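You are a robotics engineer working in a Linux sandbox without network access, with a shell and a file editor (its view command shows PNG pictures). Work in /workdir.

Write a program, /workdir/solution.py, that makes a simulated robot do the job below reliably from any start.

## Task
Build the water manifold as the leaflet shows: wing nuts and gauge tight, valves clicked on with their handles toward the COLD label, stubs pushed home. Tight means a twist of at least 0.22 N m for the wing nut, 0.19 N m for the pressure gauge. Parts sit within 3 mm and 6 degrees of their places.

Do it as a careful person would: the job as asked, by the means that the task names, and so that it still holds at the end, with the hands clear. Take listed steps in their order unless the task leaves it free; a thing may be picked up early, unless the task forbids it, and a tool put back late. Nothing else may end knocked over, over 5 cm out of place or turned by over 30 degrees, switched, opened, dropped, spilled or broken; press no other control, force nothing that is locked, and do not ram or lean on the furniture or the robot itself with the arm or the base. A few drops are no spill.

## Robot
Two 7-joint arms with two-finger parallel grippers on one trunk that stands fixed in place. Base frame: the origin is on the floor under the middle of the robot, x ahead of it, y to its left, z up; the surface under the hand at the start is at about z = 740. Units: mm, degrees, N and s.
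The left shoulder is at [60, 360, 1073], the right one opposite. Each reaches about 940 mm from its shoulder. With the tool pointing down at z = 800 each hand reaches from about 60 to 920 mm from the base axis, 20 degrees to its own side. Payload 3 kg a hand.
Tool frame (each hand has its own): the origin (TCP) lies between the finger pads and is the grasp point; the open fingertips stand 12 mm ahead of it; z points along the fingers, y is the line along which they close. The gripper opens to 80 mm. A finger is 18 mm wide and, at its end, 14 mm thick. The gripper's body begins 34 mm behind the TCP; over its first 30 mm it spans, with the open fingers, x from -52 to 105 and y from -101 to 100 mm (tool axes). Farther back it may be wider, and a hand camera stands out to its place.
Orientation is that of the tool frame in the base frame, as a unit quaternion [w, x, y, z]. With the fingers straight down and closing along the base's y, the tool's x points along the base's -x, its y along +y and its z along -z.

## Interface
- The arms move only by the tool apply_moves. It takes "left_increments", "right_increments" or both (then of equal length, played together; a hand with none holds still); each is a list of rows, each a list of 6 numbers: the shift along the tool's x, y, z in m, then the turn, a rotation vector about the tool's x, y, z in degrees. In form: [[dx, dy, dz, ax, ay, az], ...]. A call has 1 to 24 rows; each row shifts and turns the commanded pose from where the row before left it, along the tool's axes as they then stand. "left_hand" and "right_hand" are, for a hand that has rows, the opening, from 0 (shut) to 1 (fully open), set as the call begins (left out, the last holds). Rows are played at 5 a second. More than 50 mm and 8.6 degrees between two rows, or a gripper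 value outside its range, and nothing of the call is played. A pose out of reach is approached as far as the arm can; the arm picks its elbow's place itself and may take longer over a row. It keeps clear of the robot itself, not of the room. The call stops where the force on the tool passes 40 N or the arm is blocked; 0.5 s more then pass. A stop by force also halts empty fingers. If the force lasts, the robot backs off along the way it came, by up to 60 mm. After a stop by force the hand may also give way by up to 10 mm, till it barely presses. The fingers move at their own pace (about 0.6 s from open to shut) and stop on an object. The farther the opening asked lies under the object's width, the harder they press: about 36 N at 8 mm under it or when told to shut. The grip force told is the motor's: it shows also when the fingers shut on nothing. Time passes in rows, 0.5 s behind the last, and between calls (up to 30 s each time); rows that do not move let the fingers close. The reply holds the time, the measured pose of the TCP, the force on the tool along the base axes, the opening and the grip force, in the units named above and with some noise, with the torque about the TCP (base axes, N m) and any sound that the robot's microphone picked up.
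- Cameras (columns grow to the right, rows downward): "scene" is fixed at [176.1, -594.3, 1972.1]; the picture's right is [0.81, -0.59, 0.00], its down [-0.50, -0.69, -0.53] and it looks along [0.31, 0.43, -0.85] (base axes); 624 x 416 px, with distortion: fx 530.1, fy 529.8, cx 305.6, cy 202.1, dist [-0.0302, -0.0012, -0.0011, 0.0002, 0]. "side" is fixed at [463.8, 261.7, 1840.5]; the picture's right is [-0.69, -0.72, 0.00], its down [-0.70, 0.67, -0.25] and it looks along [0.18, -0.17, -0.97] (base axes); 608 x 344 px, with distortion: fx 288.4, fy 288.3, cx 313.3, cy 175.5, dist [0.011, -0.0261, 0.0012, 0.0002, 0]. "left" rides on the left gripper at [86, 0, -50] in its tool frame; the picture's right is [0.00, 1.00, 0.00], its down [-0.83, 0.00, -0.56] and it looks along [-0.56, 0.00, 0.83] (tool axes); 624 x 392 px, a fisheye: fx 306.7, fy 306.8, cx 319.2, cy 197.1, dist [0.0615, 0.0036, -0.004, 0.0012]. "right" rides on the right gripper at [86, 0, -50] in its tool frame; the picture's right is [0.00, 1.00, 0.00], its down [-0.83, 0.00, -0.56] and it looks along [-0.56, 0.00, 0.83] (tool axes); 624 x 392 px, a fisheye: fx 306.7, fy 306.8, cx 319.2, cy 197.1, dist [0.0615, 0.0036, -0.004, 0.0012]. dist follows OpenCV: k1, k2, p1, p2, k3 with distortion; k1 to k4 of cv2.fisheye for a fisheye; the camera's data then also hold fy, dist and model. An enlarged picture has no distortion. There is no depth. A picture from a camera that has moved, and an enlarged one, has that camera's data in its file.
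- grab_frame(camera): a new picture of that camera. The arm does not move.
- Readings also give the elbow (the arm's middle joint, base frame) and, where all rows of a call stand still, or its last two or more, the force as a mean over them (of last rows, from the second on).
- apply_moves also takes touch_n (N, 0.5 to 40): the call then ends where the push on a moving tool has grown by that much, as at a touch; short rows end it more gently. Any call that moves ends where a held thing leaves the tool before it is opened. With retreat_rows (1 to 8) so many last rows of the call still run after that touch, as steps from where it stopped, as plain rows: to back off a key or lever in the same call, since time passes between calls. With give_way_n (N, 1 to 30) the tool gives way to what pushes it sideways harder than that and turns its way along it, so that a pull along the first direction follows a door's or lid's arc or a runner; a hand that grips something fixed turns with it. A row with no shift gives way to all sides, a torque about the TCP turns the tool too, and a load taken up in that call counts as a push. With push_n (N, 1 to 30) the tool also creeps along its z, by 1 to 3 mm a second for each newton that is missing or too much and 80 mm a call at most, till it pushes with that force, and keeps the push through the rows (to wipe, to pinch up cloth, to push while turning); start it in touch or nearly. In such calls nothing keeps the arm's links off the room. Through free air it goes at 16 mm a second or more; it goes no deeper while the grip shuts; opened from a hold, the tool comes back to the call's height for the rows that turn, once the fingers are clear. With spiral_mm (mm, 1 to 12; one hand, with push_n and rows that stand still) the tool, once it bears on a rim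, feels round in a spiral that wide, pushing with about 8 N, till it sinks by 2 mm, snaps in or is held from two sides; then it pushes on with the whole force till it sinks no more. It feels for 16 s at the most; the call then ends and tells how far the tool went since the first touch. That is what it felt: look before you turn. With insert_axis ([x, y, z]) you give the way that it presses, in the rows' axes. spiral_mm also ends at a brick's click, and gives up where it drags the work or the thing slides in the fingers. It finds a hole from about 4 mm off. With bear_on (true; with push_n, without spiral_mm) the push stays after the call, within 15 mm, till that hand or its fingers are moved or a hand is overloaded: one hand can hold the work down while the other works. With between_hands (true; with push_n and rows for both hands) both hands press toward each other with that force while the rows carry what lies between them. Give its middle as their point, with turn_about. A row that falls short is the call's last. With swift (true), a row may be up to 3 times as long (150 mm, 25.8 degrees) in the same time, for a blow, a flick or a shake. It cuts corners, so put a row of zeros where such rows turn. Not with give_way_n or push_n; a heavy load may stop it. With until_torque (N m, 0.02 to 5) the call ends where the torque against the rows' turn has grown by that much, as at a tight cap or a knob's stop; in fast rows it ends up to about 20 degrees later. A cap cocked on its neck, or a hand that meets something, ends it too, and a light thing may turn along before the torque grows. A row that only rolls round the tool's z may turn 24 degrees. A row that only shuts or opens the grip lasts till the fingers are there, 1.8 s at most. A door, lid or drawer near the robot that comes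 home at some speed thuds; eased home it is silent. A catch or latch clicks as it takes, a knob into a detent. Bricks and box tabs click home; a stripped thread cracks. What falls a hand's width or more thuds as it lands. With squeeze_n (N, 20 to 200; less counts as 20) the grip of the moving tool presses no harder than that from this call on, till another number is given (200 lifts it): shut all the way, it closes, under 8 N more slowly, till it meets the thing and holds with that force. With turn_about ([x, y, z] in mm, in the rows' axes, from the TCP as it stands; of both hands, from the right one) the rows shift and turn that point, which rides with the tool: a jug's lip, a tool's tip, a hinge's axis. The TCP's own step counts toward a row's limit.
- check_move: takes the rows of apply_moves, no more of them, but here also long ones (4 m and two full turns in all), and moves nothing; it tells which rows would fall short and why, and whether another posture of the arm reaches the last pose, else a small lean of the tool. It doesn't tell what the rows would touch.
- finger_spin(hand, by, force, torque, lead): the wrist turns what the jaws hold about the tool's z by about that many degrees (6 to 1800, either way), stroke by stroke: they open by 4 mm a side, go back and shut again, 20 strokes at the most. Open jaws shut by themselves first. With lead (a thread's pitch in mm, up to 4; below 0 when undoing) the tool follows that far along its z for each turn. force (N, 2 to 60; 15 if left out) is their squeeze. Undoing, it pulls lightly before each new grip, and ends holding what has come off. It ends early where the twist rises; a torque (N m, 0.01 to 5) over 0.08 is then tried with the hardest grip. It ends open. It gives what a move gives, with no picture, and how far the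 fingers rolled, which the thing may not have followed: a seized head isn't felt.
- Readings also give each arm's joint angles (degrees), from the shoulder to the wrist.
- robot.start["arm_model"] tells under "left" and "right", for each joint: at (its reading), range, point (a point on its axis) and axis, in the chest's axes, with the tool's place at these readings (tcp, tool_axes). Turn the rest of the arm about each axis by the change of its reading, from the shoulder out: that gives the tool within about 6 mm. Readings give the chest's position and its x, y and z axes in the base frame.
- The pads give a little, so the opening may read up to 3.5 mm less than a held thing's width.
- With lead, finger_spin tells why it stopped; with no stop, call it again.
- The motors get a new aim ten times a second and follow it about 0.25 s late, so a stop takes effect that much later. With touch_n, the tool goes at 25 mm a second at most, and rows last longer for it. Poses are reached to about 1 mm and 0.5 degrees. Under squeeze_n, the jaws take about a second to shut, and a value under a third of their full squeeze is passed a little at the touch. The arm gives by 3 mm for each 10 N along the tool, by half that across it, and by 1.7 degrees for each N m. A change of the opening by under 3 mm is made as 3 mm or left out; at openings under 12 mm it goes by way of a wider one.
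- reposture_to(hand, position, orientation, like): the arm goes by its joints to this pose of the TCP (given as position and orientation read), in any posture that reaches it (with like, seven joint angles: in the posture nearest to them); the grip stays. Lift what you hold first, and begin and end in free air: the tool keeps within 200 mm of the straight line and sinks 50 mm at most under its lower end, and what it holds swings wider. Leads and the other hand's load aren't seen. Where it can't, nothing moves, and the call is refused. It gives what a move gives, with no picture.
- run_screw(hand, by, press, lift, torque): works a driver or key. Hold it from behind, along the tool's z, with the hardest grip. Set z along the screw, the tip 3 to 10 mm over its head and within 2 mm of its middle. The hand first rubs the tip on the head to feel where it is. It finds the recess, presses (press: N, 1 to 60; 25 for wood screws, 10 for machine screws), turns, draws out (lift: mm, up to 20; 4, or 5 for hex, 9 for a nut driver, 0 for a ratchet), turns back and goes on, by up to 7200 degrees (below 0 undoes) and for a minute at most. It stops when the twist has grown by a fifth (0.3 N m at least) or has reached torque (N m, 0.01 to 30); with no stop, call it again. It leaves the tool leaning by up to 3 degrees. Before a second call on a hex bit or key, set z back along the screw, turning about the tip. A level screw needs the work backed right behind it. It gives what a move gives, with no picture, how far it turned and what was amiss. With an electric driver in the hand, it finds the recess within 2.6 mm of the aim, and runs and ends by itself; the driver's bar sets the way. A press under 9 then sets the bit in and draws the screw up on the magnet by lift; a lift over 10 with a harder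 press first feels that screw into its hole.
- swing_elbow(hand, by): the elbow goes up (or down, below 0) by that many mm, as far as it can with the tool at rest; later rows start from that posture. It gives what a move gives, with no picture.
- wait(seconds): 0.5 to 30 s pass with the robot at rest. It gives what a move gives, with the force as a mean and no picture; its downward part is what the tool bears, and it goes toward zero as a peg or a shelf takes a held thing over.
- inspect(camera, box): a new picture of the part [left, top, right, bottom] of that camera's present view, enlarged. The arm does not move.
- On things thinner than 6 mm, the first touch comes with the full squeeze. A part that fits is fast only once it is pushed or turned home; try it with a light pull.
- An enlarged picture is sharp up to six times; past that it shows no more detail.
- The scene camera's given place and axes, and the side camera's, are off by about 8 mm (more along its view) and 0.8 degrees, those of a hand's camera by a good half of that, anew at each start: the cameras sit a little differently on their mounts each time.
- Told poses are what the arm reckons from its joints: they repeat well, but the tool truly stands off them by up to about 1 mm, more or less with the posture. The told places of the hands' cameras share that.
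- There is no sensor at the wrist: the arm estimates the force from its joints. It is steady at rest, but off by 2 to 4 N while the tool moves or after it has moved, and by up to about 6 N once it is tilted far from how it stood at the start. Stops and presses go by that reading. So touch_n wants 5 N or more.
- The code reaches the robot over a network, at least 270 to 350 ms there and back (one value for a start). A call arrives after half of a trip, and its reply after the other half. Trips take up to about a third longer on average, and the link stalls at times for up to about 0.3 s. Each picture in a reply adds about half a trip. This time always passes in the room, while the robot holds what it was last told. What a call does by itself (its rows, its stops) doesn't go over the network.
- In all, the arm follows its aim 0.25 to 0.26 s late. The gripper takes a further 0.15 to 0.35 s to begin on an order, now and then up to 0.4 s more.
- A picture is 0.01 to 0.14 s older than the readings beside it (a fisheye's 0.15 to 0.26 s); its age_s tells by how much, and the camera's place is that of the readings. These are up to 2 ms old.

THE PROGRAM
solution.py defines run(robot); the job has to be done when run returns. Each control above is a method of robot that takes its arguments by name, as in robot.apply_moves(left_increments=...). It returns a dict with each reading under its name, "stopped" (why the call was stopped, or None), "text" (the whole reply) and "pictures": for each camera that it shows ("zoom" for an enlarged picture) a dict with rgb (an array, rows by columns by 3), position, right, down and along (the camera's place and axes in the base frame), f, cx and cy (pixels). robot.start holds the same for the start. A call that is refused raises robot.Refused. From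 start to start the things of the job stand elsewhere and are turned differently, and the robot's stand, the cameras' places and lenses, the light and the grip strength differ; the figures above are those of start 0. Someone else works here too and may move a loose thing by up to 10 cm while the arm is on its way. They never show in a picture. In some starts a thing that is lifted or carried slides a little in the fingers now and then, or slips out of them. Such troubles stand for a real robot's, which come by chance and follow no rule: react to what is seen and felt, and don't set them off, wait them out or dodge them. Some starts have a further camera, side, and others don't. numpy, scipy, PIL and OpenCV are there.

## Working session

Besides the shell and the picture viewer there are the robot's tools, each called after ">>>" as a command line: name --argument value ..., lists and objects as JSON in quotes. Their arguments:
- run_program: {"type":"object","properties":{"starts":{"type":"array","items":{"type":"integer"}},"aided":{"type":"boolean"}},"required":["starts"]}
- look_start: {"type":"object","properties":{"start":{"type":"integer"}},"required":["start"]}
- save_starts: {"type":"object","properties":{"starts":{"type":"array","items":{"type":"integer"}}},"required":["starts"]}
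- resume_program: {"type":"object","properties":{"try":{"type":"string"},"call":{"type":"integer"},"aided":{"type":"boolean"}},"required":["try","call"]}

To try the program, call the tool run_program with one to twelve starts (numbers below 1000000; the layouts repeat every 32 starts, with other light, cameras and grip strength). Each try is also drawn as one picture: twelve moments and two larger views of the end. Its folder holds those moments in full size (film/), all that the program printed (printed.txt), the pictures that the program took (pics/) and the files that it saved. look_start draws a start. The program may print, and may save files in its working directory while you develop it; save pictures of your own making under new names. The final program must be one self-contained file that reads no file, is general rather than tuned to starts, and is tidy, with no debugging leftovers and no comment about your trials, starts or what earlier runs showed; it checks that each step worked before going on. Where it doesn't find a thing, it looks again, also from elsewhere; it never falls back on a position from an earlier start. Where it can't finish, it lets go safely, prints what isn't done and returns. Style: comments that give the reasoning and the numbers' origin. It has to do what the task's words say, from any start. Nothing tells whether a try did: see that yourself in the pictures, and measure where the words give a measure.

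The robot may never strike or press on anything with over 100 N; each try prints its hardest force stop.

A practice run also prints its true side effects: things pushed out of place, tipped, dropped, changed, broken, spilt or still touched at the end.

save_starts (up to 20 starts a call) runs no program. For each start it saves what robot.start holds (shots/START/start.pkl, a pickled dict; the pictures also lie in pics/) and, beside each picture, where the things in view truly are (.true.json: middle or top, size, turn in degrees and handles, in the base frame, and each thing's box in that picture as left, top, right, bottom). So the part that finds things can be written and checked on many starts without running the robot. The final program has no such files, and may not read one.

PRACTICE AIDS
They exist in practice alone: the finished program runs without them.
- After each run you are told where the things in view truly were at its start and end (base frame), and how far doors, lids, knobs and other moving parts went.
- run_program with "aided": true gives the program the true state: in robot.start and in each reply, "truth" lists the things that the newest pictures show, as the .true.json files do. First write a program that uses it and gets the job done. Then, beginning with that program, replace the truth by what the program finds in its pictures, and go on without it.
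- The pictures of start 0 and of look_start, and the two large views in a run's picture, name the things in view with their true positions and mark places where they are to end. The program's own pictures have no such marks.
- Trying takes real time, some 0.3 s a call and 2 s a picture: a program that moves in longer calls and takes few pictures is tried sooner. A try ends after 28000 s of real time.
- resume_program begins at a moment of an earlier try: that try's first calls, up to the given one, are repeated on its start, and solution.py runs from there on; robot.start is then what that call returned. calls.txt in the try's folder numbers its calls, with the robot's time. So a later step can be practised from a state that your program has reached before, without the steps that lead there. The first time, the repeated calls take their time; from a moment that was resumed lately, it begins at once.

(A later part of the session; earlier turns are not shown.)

```bash
cd /workdir; cat src/g_kin.py src/h_arm.py; cat tools/plan.py tools/staged.py tools/data.py tools/chk.py tools/build.sh tools/all.sh
```

```text
# ---------------------------------------------------------------------------------------------
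# Reach
# ---------------------------------------------------------------------------------------------

def roll_of(T):
    """The turn about the vertical that, with the least possible lean added, gives a tool's pose."""
    R = T[..., :3, :3] @ DOWN[:3, :3].T
    return np.degrees(np.arctan2(R[..., 1, 0] - R[..., 0, 1], R[..., 0, 0] + R[..., 1, 1]))


def lean_of(T):
    return angle(T[..., :3, 2], -UP)


class Chain:
    """Forward and inverse kinematics of one arm, for many postures at once."""

    def __init__(self, start, hand):
        model = start['arm_model'][hand]
        chest = pose(np.array(start['chest axes'], float).T, start['chest position'])
        self.side = 1 if hand == 'left' else -1
        self.at = np.radians(model['at'])
        self.lo, self.hi = np.radians(model['range']).T
        self.point = apply(chest, np.array(model['point'], float))
        self.axis = unit(np.array(model['axis'], float) @ chest[:3, :3].T)
        axes = Rot.from_matrix(np.array(model['tool_axes'], float).T).as_matrix()
        self.tool = chest @ pose(axes, model['tcp'])
        self.cross = np.array([np.cross(np.eye(3), a) for a in self.axis])

    def forward(self, q):
        """Tool poses, and each joint's point and axis, for the postures q (n x 7)."""
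        R, p = np.tile(np.eye(3), (len(q), 1, 1)), np.zeros((len(q), 3))
        points, axes = [], []
        for k, cross in enumerate(self.cross):
            points.append(p + R @ self.point[k])
            axes.append(R @ self.axis[k])
            a = (q[:, k] - self.at[k])[:, None, None]
            R = R @ (np.eye(3) + np.sin(a) * cross + (1 - np.cos(a)) * (cross @ cross))
            p = points[-1] - R @ self.point[k]
        return pose(R, p) @ self.tool, np.stack(points, 1), np.stack(axes, 1)

    def stretch(self, tools):
        """How far the wrist is from the shoulder, 719 mm at most. It sits 207 mm behind the TCP
        and 88 mm to the side."""
        x, y, z = np.moveaxis(apply(inv(tools), self.point[0]), -1, 0)
        return np.hypot(np.hypot(x, y) - 88, z + 207)

    def spans(self, tools):
        """Whether the elbow has play both ways at these poses, and where the hand comes from above."""
        low, high = self.stretch(tools), self.stretch(shift(z=110) @ tools)
        return (np.minimum(low, high) > 290) & (low < 712) & (high < 715)

    def middle_roll(self, points):
        """The tool's roll at which, with the elbow up, the last joint is about in mid-range."""
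        return heading(points - self.point[0]) + self.side * np.degrees(self.lo[6] + self.hi[6]) / 2

    def winding(self, tools):
        """How far the tool is rolled from there."""
        return wrap(roll_of(tools) - self.middle_roll(tools[..., :3, 3]))

    def solve(self, goals, rounds=30):
        """Postures with the elbow up, by damped least squares; and which goals they reach."""
        azimuth = -self.side * heading(goals[:, :3, 3] - self.point[0])
        last = np.degrees(self.lo[6] + self.hi[6]) / 2 + self.side * self.winding(goals)
        q = np.radians(np.stack(np.broadcast_arrays(0.7 * azimuth, 15, 0.3 * azimuth, 105, 0, 60, last), 1))
        for _ in range(rounds):
            T, points, axes = self.forward(q)
            error = offset(T, goals) / np.repeat([300, 1], 3)
            reached = norm(error) < 3e-3
            if reached.all():
                break
            J = np.concatenate([np.cross(axes, T[:, None, :3, 3] - points) / 300, axes], 2)
            step = (J @ np.linalg.solve(J.transpose(0, 2, 1) @ J + 1e-3 * np.eye(6), error[:, :, None]))[..., 0]
            q = np.clip(q + step / np.maximum(1, np.abs(step).max(1, keepdims=True) / 0.4), self.lo, self.hi)
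        return q, reached

    def strain(self, tools, relief):
        """How awkward the tool poses are, endless where they cannot be had. The arm picks its own
        elbow, so each joint keeps a reserve."""
        q, reached = self.solve(tools)
        reserve = np.degrees(np.minimum(q - self.lo, self.hi - q)).min(1)
        points = self.forward(q)[1]
        elbow, wrist = points[:, 3], points[:, 4]
        links = np.stack([wrist, points[:, 6], (2 * wrist + elbow) / 3, (wrist + 2 * elbow) / 3], 1)
        # The links are up to 65 mm thick from their axes; the trunk stands about the base's axis.
        clear = (relief.above(links, 70) > 75) & (norm(links[..., :2]).min(1) > 230)
        cost = 2 * ramp(reserve, 40, 15) ** 2 + 3 * ramp(self.stretch(tools), 660, 712) ** 2
        return np.where(reached & clear & (reserve > 15) & self.spans(tools), cost, np.inf)


# ---------------------------------------------------------------------------------------------
# One arm, its gripper and its camera
# ---------------------------------------------------------------------------------------------

def finger_corners(opening):
    """Both fingers as boxes in the tool frame: the tip and the thicker root."""
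    h = opening / 2
    return [corners * [1, side, 1] for side in (1, -1)
            for corners in (box(9, (h, h + 14), (-5, 12)), box(10.5, (h + 1, h + 26), (-34, -5)))]


def rolls(degrees, stride=22.5, sink=0):
    """Rows that turn the tool about its own z, while it goes on along it by sink mm."""
    n = int(np.ceil(abs(degrees) / stride))
    return [[0, 0, sink / n / 1000, 0, 0, degrees / n] for _ in range(n)]


class Arm:
    def __init__(self, robot, name):
        self.robot, self.name = robot, name
        self.chain = Chain(robot.start, name)
        self.lens = robot.start['pictures'][name]
        self.mount, self.wood = np.eye(4), None     # its camera's true place, and how it sees the bench
        self.park = shift(420, 560 * self.chain.side, 1050) @ DOWN
        self.load = self.hold = None                # the thing it holds, and the tool's pose in that thing
        self.clicked = False
        self.read(robot.start)
        self.aim = self.T                           # the commanded pose, from which rows start

    def read(self, reply):
        own = lambda key: np.array(reply[f'{self.name}_{key}'], float)
        self.T = pose(Rot.from_quat(np.roll(own('orientation'), -1)).as_matrix(), own('position'))
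        self.opening, self.force, self.twist = own('opening'), own('wrist_force')[2], own('ft_torque')[2]
        self.stopped = reply['stopped'] or 'out of reach' in reply['text']
        self.clicked |= 'click' in reply['text'].lower()

    def rows(self, path, stride=45, start=None):
        """Rows through the poses of path; a pose given twice makes a pause."""
        rows, T = [], self.aim if start is None else start
        for goal in path:
            step = offset(T, goal)
            n = int(np.ceil(max(norm(step[:3]) / stride, np.degrees(norm(step[3:])) / 8.4, 1)))
            poses = nudge(T, np.arange(n + 1)[:, None] / n * step)
            local = offset(np.eye(4), inv(poses[:-1]) @ poses[1:])
            rows += np.c_[local[:, :3] / 1000, np.degrees(local[:, 3:])].tolist()
            T = goal
        return rows

    def play(self, rows, opening=None, **options):
        """Plays the rows; False if they were cut short."""
        if opening is not None:
            options[f'{self.name}_hand'] = float(np.clip(opening / 80, 0, 1))
        for i in range(0, len(rows), 24):
            self.read(self.robot.apply_moves(**{f'{self.name}_increments': rows[i:i + 24]}, **options))
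            for row in np.array(rows[i:i + 24]):
                self.aim = self.aim @ nudge(np.eye(4), np.r_[1000 * row[:3], np.radians(row[3:])])
            if self.stopped or 'push_n' in options:
                self.aim = self.T
            if self.stopped:
                return False
        return True

    def move(self, *path, stride=45, **options):
        return self.play(self.rows(path, stride), **options)

    def rest(self, rows=1, **options):
        return self.play([[0.0] * 6] * rows, **options)

    def descend(self, goal, gentle, touch=8, **options):
        """Lines up over goal and comes straight down to it, unless it touches something. The last
        gentle mm go at 10 mm/s, so that the late stop adds only a few newtons."""
        height = self.aim[2, 3] - goal[2, 3]
        over, near = shift(z=height) @ goal, shift(z=min(height, gentle)) @ goal
        rows = self.rows([self.aim] * ('opening' in options) + [over, near]) + self.rows([goal], 2, near)
        return self.play(rows, touch_n=touch, **options)

    def way(self, A, B):
        """The cost of travel between poses, about a third of the seconds that it takes."""
        roll = np.abs(self.chain.winding(B) - self.chain.winding(A))
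        return norm(B[..., :3, 3] - A[..., :3, 3]) / 700 + roll / 130

    def line(self, A, B):
        """Poses from A to B. Roll and lean change evenly as seen from the shoulder, so that the
        joints stay between their values at the ends; the line bends only to keep off the shoulder."""
        ends = np.array([A, B])
        facing = lambda points: turn('z', self.chain.middle_roll(points))
        outward = lambda points: (points - self.chain.point[0]) * [1, 1, 0]
        own = inv(facing(ends[:, :3, 3])) @ ends
        values = np.c_[ends[:, :3, 3], offset(turn('z', roll_of(own)) @ DOWN, own)[:, 3:], roll_of(own)]
        nearest = min(480, *norm(outward(ends[:, :3, 3])))
        for n in range(1, 80):
            p, lean, roll = np.split(np.linspace(*values, n + 1), [3, 6], 1)
            p = p + unit(outward(p)) * np.maximum(nearest - norm(outward(p)), 0)[:, None]
            poses = pose(p=p) @ facing(p) @ nudge(turn('z', roll[:, 0]) @ DOWN, np.c_[0 * p, lean])
            steps = offset(poses[:-1], poses[1:])
            if norm(steps[:, :3]).max() < 38 and np.degrees(norm(steps[:, 3:])).max() < 8.3:
                break
        return poses

    def picture(self, point=None, radius=1000):
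        """An enlarged picture of a ball in the room, or else of all that the camera sees."""
        size = np.array(self.lens['rgb'].shape[1::-1])
        local = UP if point is None else apply(inv(self.T @ CAMERA), point)
        # In a fisheye, pixels go with angles. Below 52 px the enlargement shows nothing more.
        middle = unit(local[:2]) * np.radians(angle(local, UP)) * self.lens['f']
        half = np.clip(np.arctan(radius / norm(local)) * self.lens['f'], 52, size[1] / 2 - 2)
        middle = np.clip(middle + [self.lens['cx'], self.lens['cy']], half, size - half)
        frame = np.r_[middle - half, middle + half].astype(int).tolist()
        view = View(self.robot.inspect(camera=self.name, box=frame)['pictures']['zoom'], self)
        # The pose that comes with a picture is steadier than the readings.
        self.aim = view.tool
        return view
exec(open('/workdir/tools/staged.py').read())
for n in map(int,a):
    J=staged(n,0);log=[];t0=time.time();worst=0;ok='OK'
    try:
        for k,seats in enumerate(J.steps):
            for _ in range(25):
                empty=[s for s in seats if not s.thing]
                if not empty: break
                t1=time.time();P,m=J.choose(empty);worst=max(worst,time.time()-t1)
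                log.append('%s%s%d/%d%s'%(m.arm.name[0],m.thing.kind.name.split()[-1][0],lean_of(m.thing.T@m.hold),lean_of(m.end@m.hold),'' if m.seat else '*'))
                for arm in J.arms: arm.aim=arm.park
                m.arm.aim=shift(z=70)@m.end@m.hold;m.thing.T=m.end
                if m.seat:
                    J.note_seated(m.seat,m.thing)
                    if m.seat.thread: J.over_seat(m.seat,m.seat.thread.height,range(-105,106,15),m.seat.thread.clear);m.thing.T=shift(z=-m.seat.thread.travel)@m.end
                    if m.seat.push: J.over_seat(m.seat,m.thing.shape.corners[:,2].max()+12,[0],PLAY)
    except Setback as e:
        ok='FAIL %s'%e;pickle.dump(([(t.kind.name,t.T,t in J.scene.loose()) for t in J.scene.things],k),open(f'/tmp/stuck{n}.pkl','wb'))
    print(n,ok,'moves %d cpu %.0f worst %.1f'%(len(log),time.time()-t0,worst),' '.join(log),flush=True)
import sys;a=sys.argv[1:];sys.argv=sys.argv[:1]
exec(open('/workdir/tools/fake.py').read())
def staged(n,k):
    R=Fake(n,0);J=Job(R);J.scene.things=[Thing(t.kind,t.T) for t in R.things];J.scene.bench=lambda x,y,m=0:(x>290+m)&(x<1200-m)&(np.abs(y)<680-m)
    for arm in J.arms: arm.aim=arm.park
    for seats in J.steps[:k]:
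        for s in seats:
            t=[t for t in J.scene.loose() if t.kind is s.kind][0];t.T=J.scene.board.T@s.place@shift(z=-s.thread.travel if s.thread else 0);J.note_seated(s,t)
    return J
import pickle,json,glob,time,sys,os,types
os.environ.setdefault('OMP_NUM_THREADS','1');os.environ.setdefault('OPENBLAS_NUM_THREADS','1')
os.system('/workdir/tools/build.sh /tmp/lib_%d.py'%os.getpid())
exec(compile(open('/tmp/lib_%d.py'%os.getpid()).read(),'/tmp/lib_%d.py'%os.getpid(),'exec'))
cv2.setNumThreads(1)
np.set_printoptions(precision=2,suppress=True,linewidth=170)
class A:
    def __init__(s,n): s.name=n;s.mount=np.eye(4);s.wood=None;s.opening=80
def survey(n):
    d=f'007_start{n}' if n<12 else f'025_start{n+32}' if n<24 else f'026_start{n+32}'
    arms={h:A(h) for h in('left','right')}
    return [View(p,arms[p['hand']]) for p in pickle.load(open(f'/workdir/runs/{d}/shots.pkl','rb'))]
def truth(n):
    out={}
    for f in glob.glob(f'/workdir/shots/{n}/pics/*.true.json'):
        d=json.load(open(f))
        for t in (d if isinstance(d,list) else d['things']): out[(t['name'],tuple(t['centre']))]=t
    return list(out.values())
def draw(view,things,scale=1,others=(),crop=None):
    im=cv2.resize(view.rgb,None,fx=scale,fy=scale,interpolation=cv2.INTER_CUBIC)
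    for t in things:
        if not view.shows(t.middle,t.shape.radius): continue
        s=EdgeSearch(t,view,list(things)+list(others),1,t.middle)
        if not s.count: continue
        for u in (view.project(s.points)[0]+.5)*scale-.5: cv2.circle(im,tuple((u*16).round().astype(int)),int(10),(0,255,0),-1,cv2.LINE_AA,4)
    if crop is not None:
        u=((view.project(crop[0])[0]+.5)*scale).astype(int);r=crop[1];im=np.pad(im,((r,r),(r,r),(0,0)));u=np.clip(u,0,np.array(im.shape[1::-1])-2*r);im=im[u[1]:u[1]+2*r,u[0]:u[0]+2*r]
    return im
def hs(ims):
    h=max(i.shape[0] for i in ims);return np.hstack([np.pad(i,((0,h-i.shape[0]),(0,3),(0,0))) for i in ims])
def vs(ims):
    w=max(i.shape[1] for i in ims);return np.vstack([np.pad(i,((0,3),(0,w-i.shape[1]),(0,0))) for i in ims])
def tile(ims,n,f='/workdir/v/a.png'): cv2.imwrite(f,vs([hs(ims[i:i+n]) for i in range(0,len(ims),n)])[...,::-1])
def six(A,B): return offset(A,B)*[1,1,1,57.3,57.3,57.3]
def ortho(views,z=742,res=2,lo=(250,-750),hi=(1150,750)):
    X,Y=np.meshgrid(np.arange(hi[0],lo[0],-res),np.arange(hi[1],lo[1],-res),indexing='ij');P=np.stack([X,Y,X*0+z],-1).astype(float)
    acc=np.zeros(X.shape+(3,));W=np.zeros(X.shape)+1e-9
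    for v in views:
        uv,d=v.project(P);w=sample(v.free,uv)*(unit(v.camera[:3,3]-P)[...,2])**30;acc+=sample(v.rgb,uv)*w[...,None];W+=w
    return (acc/W[...,None]).astype(np.uint8)
PAL=np.array([[200,170,120],[255,220,0],[255,0,0],[0,60,255],[0,0,0],[160,200,200],[0,160,0]],float)
def classes(m): return np.clip(np.tensordot(np.moveaxis(m[:6],0,-1),PAL[:6],1)*(1-m[6][...,None]*.8)+m[6][...,None]*PAL[6]*.8,0,255).astype(np.uint8)
exec(open('/workdir/tools/data.py').read())
KINDS={k.name:k for k in [BOARD,LEAFLET,RACK,STRAP,NUT,GAUGE,PEG_BOARD,STAND,*MANIFOLD.values(),*VALVE.values(),*STUB.values()]}
TN={'board':'manifold backboard','strap':'clamp strap','blue valve':'shutoff valve','red valve':'shutoff valve','blue stub':'pipe stub','red stub':'pipe stub'}
def load(n):
    f,m,sl=pickle.load(open(f'/tmp/found{n}.pkl','rb'));out=[]
    for name,T,info in f: t=Thing(KINDS[name],T);t.info=info;out.append(t)
    return out,m,sl
def views(n):
    V=survey(n);_,m,sl=load(n);V[0].arm.mount,V[-1].arm.mount=m
    for v,s in zip(V,sl): v.slack=s
    return V
if __name__=='__main__':
  for n in range(32):
    th,_,_=load(n);tr=truth(n);msg=[]
    for t in th:
        c=[x for x in tr if x['name']==TN.get(t.kind.name,t.kind.name)];q=t.info[1] if t.info else 1
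        tilt=angle(t.T[:3,2],UP);s=''
        if c:
            x=min(c,key=lambda x:norm(x['centre']-t.middle));d=norm(x['centre']-t.middle)
            dy=(heading(t.T[:3,0])-x['yaw']+180)%360-180
            if t.kind in(STRAP,NUT): dy=(dy+90)%180-90
            if t.kind.round or t.kind in VALVE.values(): dy=0
            if (d>3 and not(t.kind is NUT and d>40)) or (d<40 and (abs(tilt-x['tilt'])>7 or abs(dy)>12)): s=' d%.0f tilt%.0f/%d dy%.0f'%(d,tilt,x['tilt'],dy)
        if s or q<(.25 if t.kind is LEAFLET else .1 if t.kind is RACK else .36): msg.append('%s q%.2f%s'%(t.kind.name,q,s))
    print(n,len(th),'; '.join(msg))
#!/bin/bash
# usage: build.sh OUT [extra files]
cd /workdir; out=$1; shift; cat $(ls src/[a-w]_*.py) "$@" > $out
#!/bin/bash
python3 $1 $(seq 1 2 31) > /tmp/odd.txt 2>&1 & python3 $1 $(seq 0 2 30) > /tmp/even.txt 2>&1; wait
```

```bash
cd /workdir; cat src/f_search.py
```

```text
# ---------------------------------------------------------------------------------------------
# Finding things whose place is not known
# ---------------------------------------------------------------------------------------------

CELL, LAYER, LAYERS = 5, 8, 13
# The quality of a fit: a true one mostly lies above GOOD, and seldom below FAIR; a false one below POOR.
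GOOD, FAIR, POOR = 0.42, 0.3, 0.19
# The same for the edges alone, where a picture shows too little of a thing to judge its colours.
SHARP, BLUNT = 0.5, 0.35


class Evidence:
    """A grid over the bench that holds, for each colour, the share of views that see it there.
    On a real surface all views agree. What the known things account for is left out."""

    x, y = np.arange(250, 1200, CELL), np.arange(-750, 750, CELL)

    def __init__(self, views, known):
        self.share = np.zeros((SEAM + 1, LAYERS, len(self.x), len(self.y)), np.float32)
        weights = np.full(self.share.shape[1:], 0.02, np.float32)
        for view in views:
            maps = view.maps[:SEAM + 1].copy()
            for thing in known:
                if view.shows(thing.middle, thing.shape.radius):
                    for corners, colour in thing.shape.pieces:
                        # Something may lie on a thing, but the leaflet is printed in all colours.
                        for c in range(SEAM + 1) if thing.kind is LEAFLET else {colour, WOOD, SEAM} - {UNSURE}:
                            view.paint(maps[c], apply(thing.T, corners), int(c == WOOD), 3)
            blur = CELL / 3 * view.f / (view.camera[2, 3] - TABLE)
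            maps = [cv2.GaussianBlur(m, (0, 0), blur) for m in maps]
            for k in range(LAYERS):
                points = np.stack(np.broadcast_arrays(self.x[:, None], self.y, TABLE + LAYER * k), -1)
                uv, _ = view.project(points)
                weight = sample(view.free, uv) * unit(view.camera[:3, 3] - points)[..., 2] ** 2
                weights[k] += weight
                for c, m in enumerate(maps):
                    self.share[c, k] += weight * sample(m, uv)
        self.share /= weights

    def sweep(self, kind, bench):
        """For each place on the bench where the colours bear a kind of thing out, the likeliest
        place first, a few clearly different poses."""
        pad = int(kind.shape.radius / CELL) + 6
        share = np.pad(self.share * bench(self.x[:, None], self.y), ((0, 0), (0, 0), (pad, pad), (pad, pad)))
        nx, ny = self.share.shape[2:]

        def agreement(T, colour, points):
            total = np.zeros((nx, ny), np.float32)
            for i, j, k in (apply(T, points) / [CELL, CELL, LAYER]).round().astype(int) + [pad, pad, 0]:
                total += share[colour, min(k, LAYERS - 1), i:i + nx, j:j + ny]
            return total / len(points)

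        step = min(15, np.degrees(1.6 * CELL / kind.shape.radius))
        poses, scores = [], []
        for rest in kind.rests + kind.leans:
            groups, ring = probes(kind.shape, rest)
            yaws = np.arange(0, 360 / len(kind.twins) if abs(rest[2, 2]) > 0.99 else 360, step)
            # The leaflet stands facing its reader.
            for lift, yaw in itertools.product(kind.lifts, range(-30, 31, 2) if kind is LEAFLET else yaws):
                T = shift(z=lift) @ turn('z', yaw)
                poses.append(T @ rest)
                inside = np.prod([agreement(T, *group) for group in groups], 0) ** (1 / len(groups))
                around = 1 - agreement(T, SEAM, ring) if groups[0][0] == SEAM else agreement(T, WOOD, ring)
                scores.append(inside * around)
        scores, poses = np.array(scores), np.array(poses)
        best = scores.max(0)
        peaks = np.argwhere((best == cv2.dilate(best, np.ones((7, 7)))) & (best > 0.1))
        for i, j in sorted(peaks, key=lambda peak: -best[tuple(peak)]):
            rows, columns = slice(max(i - 2, 0), i + 3), slice(max(j - 2, 0), j + 3)
            near = scores[:, rows, columns]
            a, b = np.unravel_index(near.reshape(len(near), -1).argmax(1), near.shape[1:])
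            starts = shift(self.x[rows][a], self.y[columns][b], TABLE) @ poses
            yield distinct(kind, starts, near.max((1, 2)))

    def bench(self):
        """A test of whether places lie on the bench: the least rectangle round the largest
        stretch of wood. The floor beyond it is grey, like the straps and nuts."""
        wood = cv2.morphologyEx(np.uint8(self.share[WOOD, 0] > 0.7), cv2.MORPH_OPEN, np.ones((9, 9)))
        _, labels, sizes, _ = cv2.connectedComponentsWithStats(wood)
        i, j = np.nonzero(labels == 1 + sizes[1:, cv2.CC_STAT_AREA].argmax())
        middle, size, slant = cv2.minAreaRect(np.float32(np.c_[self.x[i], self.y[j]]))
        into = inv(shift(*middle) @ turn('z', slant))

        def on_bench(x, y, margin=0):
            points = apply(into, np.stack(np.broadcast_arrays(x, y, 0), -1))
            return (np.abs(points[..., :2]) < np.array(size) / 2 - margin).all(-1)
        return on_bench


def probes(shape, rest):
    """For each colour, points at which a resting shape shows it from above; and a ring round the
    shape that must be clear. A thing of bare wood shows only by its edges."""
    sky = rest[2, :3] * 1e4
    points = apply(rest, shape.skin - 1.5 * shape.normal)
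    seen = (shape.normal @ rest[2, :3] > -0.1) & ~shape.hides(shape.skin + 0.5 * shape.normal, sky)
    seen &= points[:, 2] < LAYER * LAYERS
    colours = [c for c in range(BRASS, SEAM) if (seen & (shape.colour == c)).sum() > 8]
    groups = [(c, points[seen & (shape.colour == c)][:60 // len(colours)]) for c in colours]
    if not groups:
        edge = shape.edge[shape.outline(sky)[0]]
        edge = apply(rest, edge[~shape.hides(edge, sky)])
        groups = [(SEAM, edge[::1 + len(edge) // 100])]
    rim = apply(rest, shape.corners)[:, None, :2] + lathe((7 if colours else 15, 0), sides=8)[:, :2]
    hull = ConvexHull(rim.reshape(-1, 2))
    rim = hull.points[np.r_[hull.vertices, hull.vertices[0]]]
    along = np.r_[0, np.cumsum(norm(np.diff(rim, axis=0)))]
    ring = np.transpose([np.interp(np.arange(30) / 30 * along[-1], along, c) for c in rim.T])
    inner = np.vstack([points for _, points in groups])
    gap, nearest = cKDTree(inner[:, :2]).query(ring)
    return groups, np.c_[ring, inner[nearest, 2]][gap < 45]


def distinct(kind, poses, scores):
    """The best few poses; each that is taken counts against those that lie as it does."""
    marks = apply(poses[:, None] @ kind.twins, kind.shape.skin[:30])
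    kept, worth = [], scores.copy()
    while len(kept) < 4 and worth.max() > 0.5 * scores.max():
        k = worth.argmax()
        kept.append(poses[k])
        worth[norm(poses[:, 2, :3] - poses[k, 2, :3]) < 0.1] *= 0.75
        worth[norm(marks - marks[k, 0]).max(2).min(1) < 12] = 0
    return kept


def likeness(thing, views, others=()):
    """The share of the thing's visible skin that has the right colour in the pictures."""
    shape, shares = thing.shape, []
    for colour in set(shape.colour) - {UNSURE}:
        chosen = np.flatnonzero(shape.colour == colour)[:120]
        points, right, total = apply(thing.T, shape.skin[chosen]), 0, 0
        for view in views:
            if view.shows(thing.middle, shape.radius):
                eye, uv = view.camera[:3, 3], view.project(points)[0][None]
                weight = (unit(eye - points) * (shape.normal[chosen] @ thing.T[:3, :3].T)).sum(1)
                weight = np.maximum(weight, 0) * in_sight(points, thing, view, [*thing.riders, *others])
                right, total = right + weight @ sample(view.maps[colour], uv)[0], total + weight.sum()
        # A pose gains nothing by hiding a colour that the pictures do not show.
        shares.append((right + 0.4) / (total + 2))
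    return np.prod(shares) ** (1 / len(shares))


def quality(thing, views, others):
    return edge_score(thing, views, others) * likeness(thing, views, others) ** 0.5


def levelled(thing):
    """The pose of the plain rest that the thing is closest to, if it is close to any."""
    kind = thing.kind
    ups = np.array([(thing.T @ twin)[:3, :3] @ rest[2, :3] for rest in kind.rests for twin in kind.twins])
    up = ups[ups[:, 2].argmax()]
    level = Thing(kind, thing.T)
    level.budge(np.r_[0, 0, 0, unit(np.cross(up, UP)) * np.radians(angle(up, UP))])
    T = min((kind.grounded(level.T, TABLE + lift) for lift in kind.lifts),
            key=lambda T: abs(T[2, 3] - level.T[2, 3]))
    if angle(up, UP) < (12 if kind.round else 40) and abs(T[2, 3] - level.T[2, 3]) < 8:
        return T


def gap_to(thing, others, inset=0):
    """How far points on or under the thing's skin are from the nearest of the others."""
    points = apply(thing.T, (thing.shape.skin - inset * thing.shape.normal)[:300])
    return np.min([np.full(len(points), 50)] + [
        other.shape.distance(apply(inv(other.T), points)) for other in others
        if norm(other.middle - thing.middle) < other.shape.radius + thing.shape.radius + 10], 0)


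def refined(thing, views, others, reaches):
    for reach in reaches:
        snap(thing, views, others, reach)
    fit([thing], views, others, (1.5,), slack=0.001)
    return quality(thing, views, others), thing


def best_of(fits):
    return max(fits, key=lambda found: found[0])


def settle(like, starts, views, others):
    """The quality of the best fit from these starting poses, and a copy of the thing at that fit."""
    give = LOOSE if like.kind.pinches else FLAT
    fits = []
    for T in starts:
        fits.append(refined(like.copy(T, give), views, others, (10, 5)))
        if fits[-1][0] > GOOD:
            break
    score, thing = best_of(fits)
    if score < POOR or give is FLAT:
        return score, thing
    score, thing = best_of([(score, thing)] + [refined(like.copy(thing.T @ double, give), views, others, (6, 3))
                                               for double in like.kind.doubles])
    # Height and lean are what pictures from above tell worst, so a plain rest is preferred,
    # the more so with nothing near to lean on.
    if levelled(thing) is not None:
        flat = refined(like.copy(levelled(thing), FLAT), views, others, (6, 3))
        if flat[0] > score - (0.04 if gap_to(thing, others).min() < 4 else 0.15):
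            return flat
    return score, thing


def candidates(kind, count, places, views, known):
    """Fits of a kind of thing at the places of a sweep, till count of them are good."""
    found = []
    for starts in itertools.islice(places, count + 3):
        others = known + [thing for score, thing in found if score > GOOD]
        found.append(settle(Thing(kind, starts[0]), starts, views, others))
        if sum(score > GOOD for score, _ in found) == count:
            break
    return found


def shifted(thing, views):
    """Poses within 110 mm at which the colours best bear out a thing and its riders."""
    parts, marks = [thing, *thing.riders], []
    for part in parts:
        points = apply(part.T, part.shape.skin + part.shape.normal)
        bare = (part.shape.normal @ part.T[2, :3] > 0.5) & np.isin(part.shape.colour, [RED, BLUE, BLACK, GREY])
        for other in parts:
            bare[bare] = ~other.shape.hides(apply(inv(other.T), points[bare]), other.T[2, :3] * 1e4)
        marks.append(np.c_[points, part.shape.colour][bare][:40])
    marks = np.vstack(marks)
    x, y, yaw = np.reshape(np.meshgrid(range(-110, 111, 7), range(-110, 111, 7), range(-40, 41, 4)), (3, -1))
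    moves = shift(x, y) @ shift(*thing.middle) @ turn('z', yaw) @ shift(*-thing.middle)
    scores = np.zeros(len(moves))
    for colour in set(marks[:, 3]):
        points = apply(moves, marks[marks[:, 3] == colour, :3][::3])
        scores += sum(sample(view.maps[int(colour)], view.project(points)[0]).mean(1) for view in views) ** 0.5
    return distinct(thing.kind, moves @ thing.T, scores)


def rack_under(stubs):
    """The rack is as good as invisible, but the stubs stand along its middle from end to end."""
    a, b = max(itertools.combinations([stub.middle for stub in stubs], 2), key=lambda ends: norm(ends[0] - ends[1]))
    return Thing(RACK, shift(*(a + b)[:2] / 2, TABLE) @ turn('z', heading(a - b)), FLAT)


class Scene:
    """All that is known to be on the bench."""

    # Large and colourful things come first: once known, they no longer pass for the plainer ones.
    ORDER = [[BOARD, *MANIFOLD.values(), LEAFLET], [PEG_BOARD, STAND, *STUB.values()],
             [*VALVE.values(), STRAP, GAUGE], [NUT]]

    def __init__(self):
        self.things, self.bench = [], None

    def begin(self, views):
        """From the first views, by which the cameras' mounts are measured too."""
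        evidence = Evidence(views, [])
        self.bench = evidence.bench()
        marks = [Thing(kind, starts[0], FLAT) for kind in (BOARD, *MANIFOLD.values())
                 for starts in itertools.islice(evidence.sweep(kind, self.bench), 1)]
        fit(marks, views, reaches=(12, 9, 5, 3), calibrate=True)
        self.search(views)
        rough = self.of(LEAFLET, RACK)
        fit(self.without(*rough), views, rough, (3, 2, 1), calibrate=True)

    def update(self, views):
        """Forgets what is no longer where it was, and looks for it anew."""
        if self.of(BOARD):
            self.follow_board(views)
        for thing in self.loose() + self.of(PEG_BOARD, STAND):
            score, found = settle(thing, [thing.T], views, self.without(thing))
            thing.put(found.T)
            if score < GOOD:
                self.things.remove(thing)
        self.search(views)

    def follow_board(self, views, give=FLAT):
        """Fits the board and all that is on it to the views; False if it is not seen."""
        board = self.board
        others = self.without(board, *board.riders)
        level = shift(*board.T[:2, 3], TABLE) @ turn('z', heading(board.T[:3, 0]))
        found = refined(board.copy(level, give), views, others, (6, 3) if give is FLAT else (3,))[1]
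        if edge_score(found, views, others) < SHARP and give is FLAT:
            found = best_of([refined(board.copy(T, FLAT), views, others, (10, 5))
                             for T in [found.T, *shifted(board, views)]])[1]
        if edge_score(found, views, others) < BLUNT:
            return False
        board.put(found.T)
        return True

    @property
    def board(self):
        return self.of(BOARD)[0]

    def loose(self):
        fitted = [rider for thing in self.things for rider in thing.riders]
        return [thing for thing in self.without(*fitted) if thing.kind.pinches]

    def of(self, *kinds):
        return [thing for thing in self.things if thing.kind in kinds]

    def without(self, *things):
        return [thing for thing in self.things if thing not in things]

    def missing(self):
        return [kind for kinds in self.ORDER for kind in kinds if len(self.of(kind)) < kind.count]

    def search(self, views):
        """Looks for whatever is missing."""
        for kinds in self.ORDER:
            kinds = [kind for kind in kinds if kind in self.missing()]
            evidence = Evidence(views, self.things) if kinds else None
            found = [found for kind in kinds for found in candidates(
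                kind, kind.count - len(self.of(kind)), evidence.sweep(kind, self.bench), views, self.things)]
            for score, thing in sorted(found, key=lambda found: -found[0]):
                # The leaflet's print spoils its score, but nothing else is like it.
                believed = score > POOR or thing.kind is LEAFLET
                apart = (gap_to(thing, self.without(*self.of(RACK)), 2) < 0).mean() < 0.2
                if believed and apart and thing.kind in self.missing():
                    self.things.append(thing)
        racked = [stub for stub in self.of(*STUB.values()) if 45 < stub.middle[2] - TABLE < 62]
        if len(racked) == 5:
            self.things = self.without(*self.of(RACK)) + [rack_under(racked)]
```

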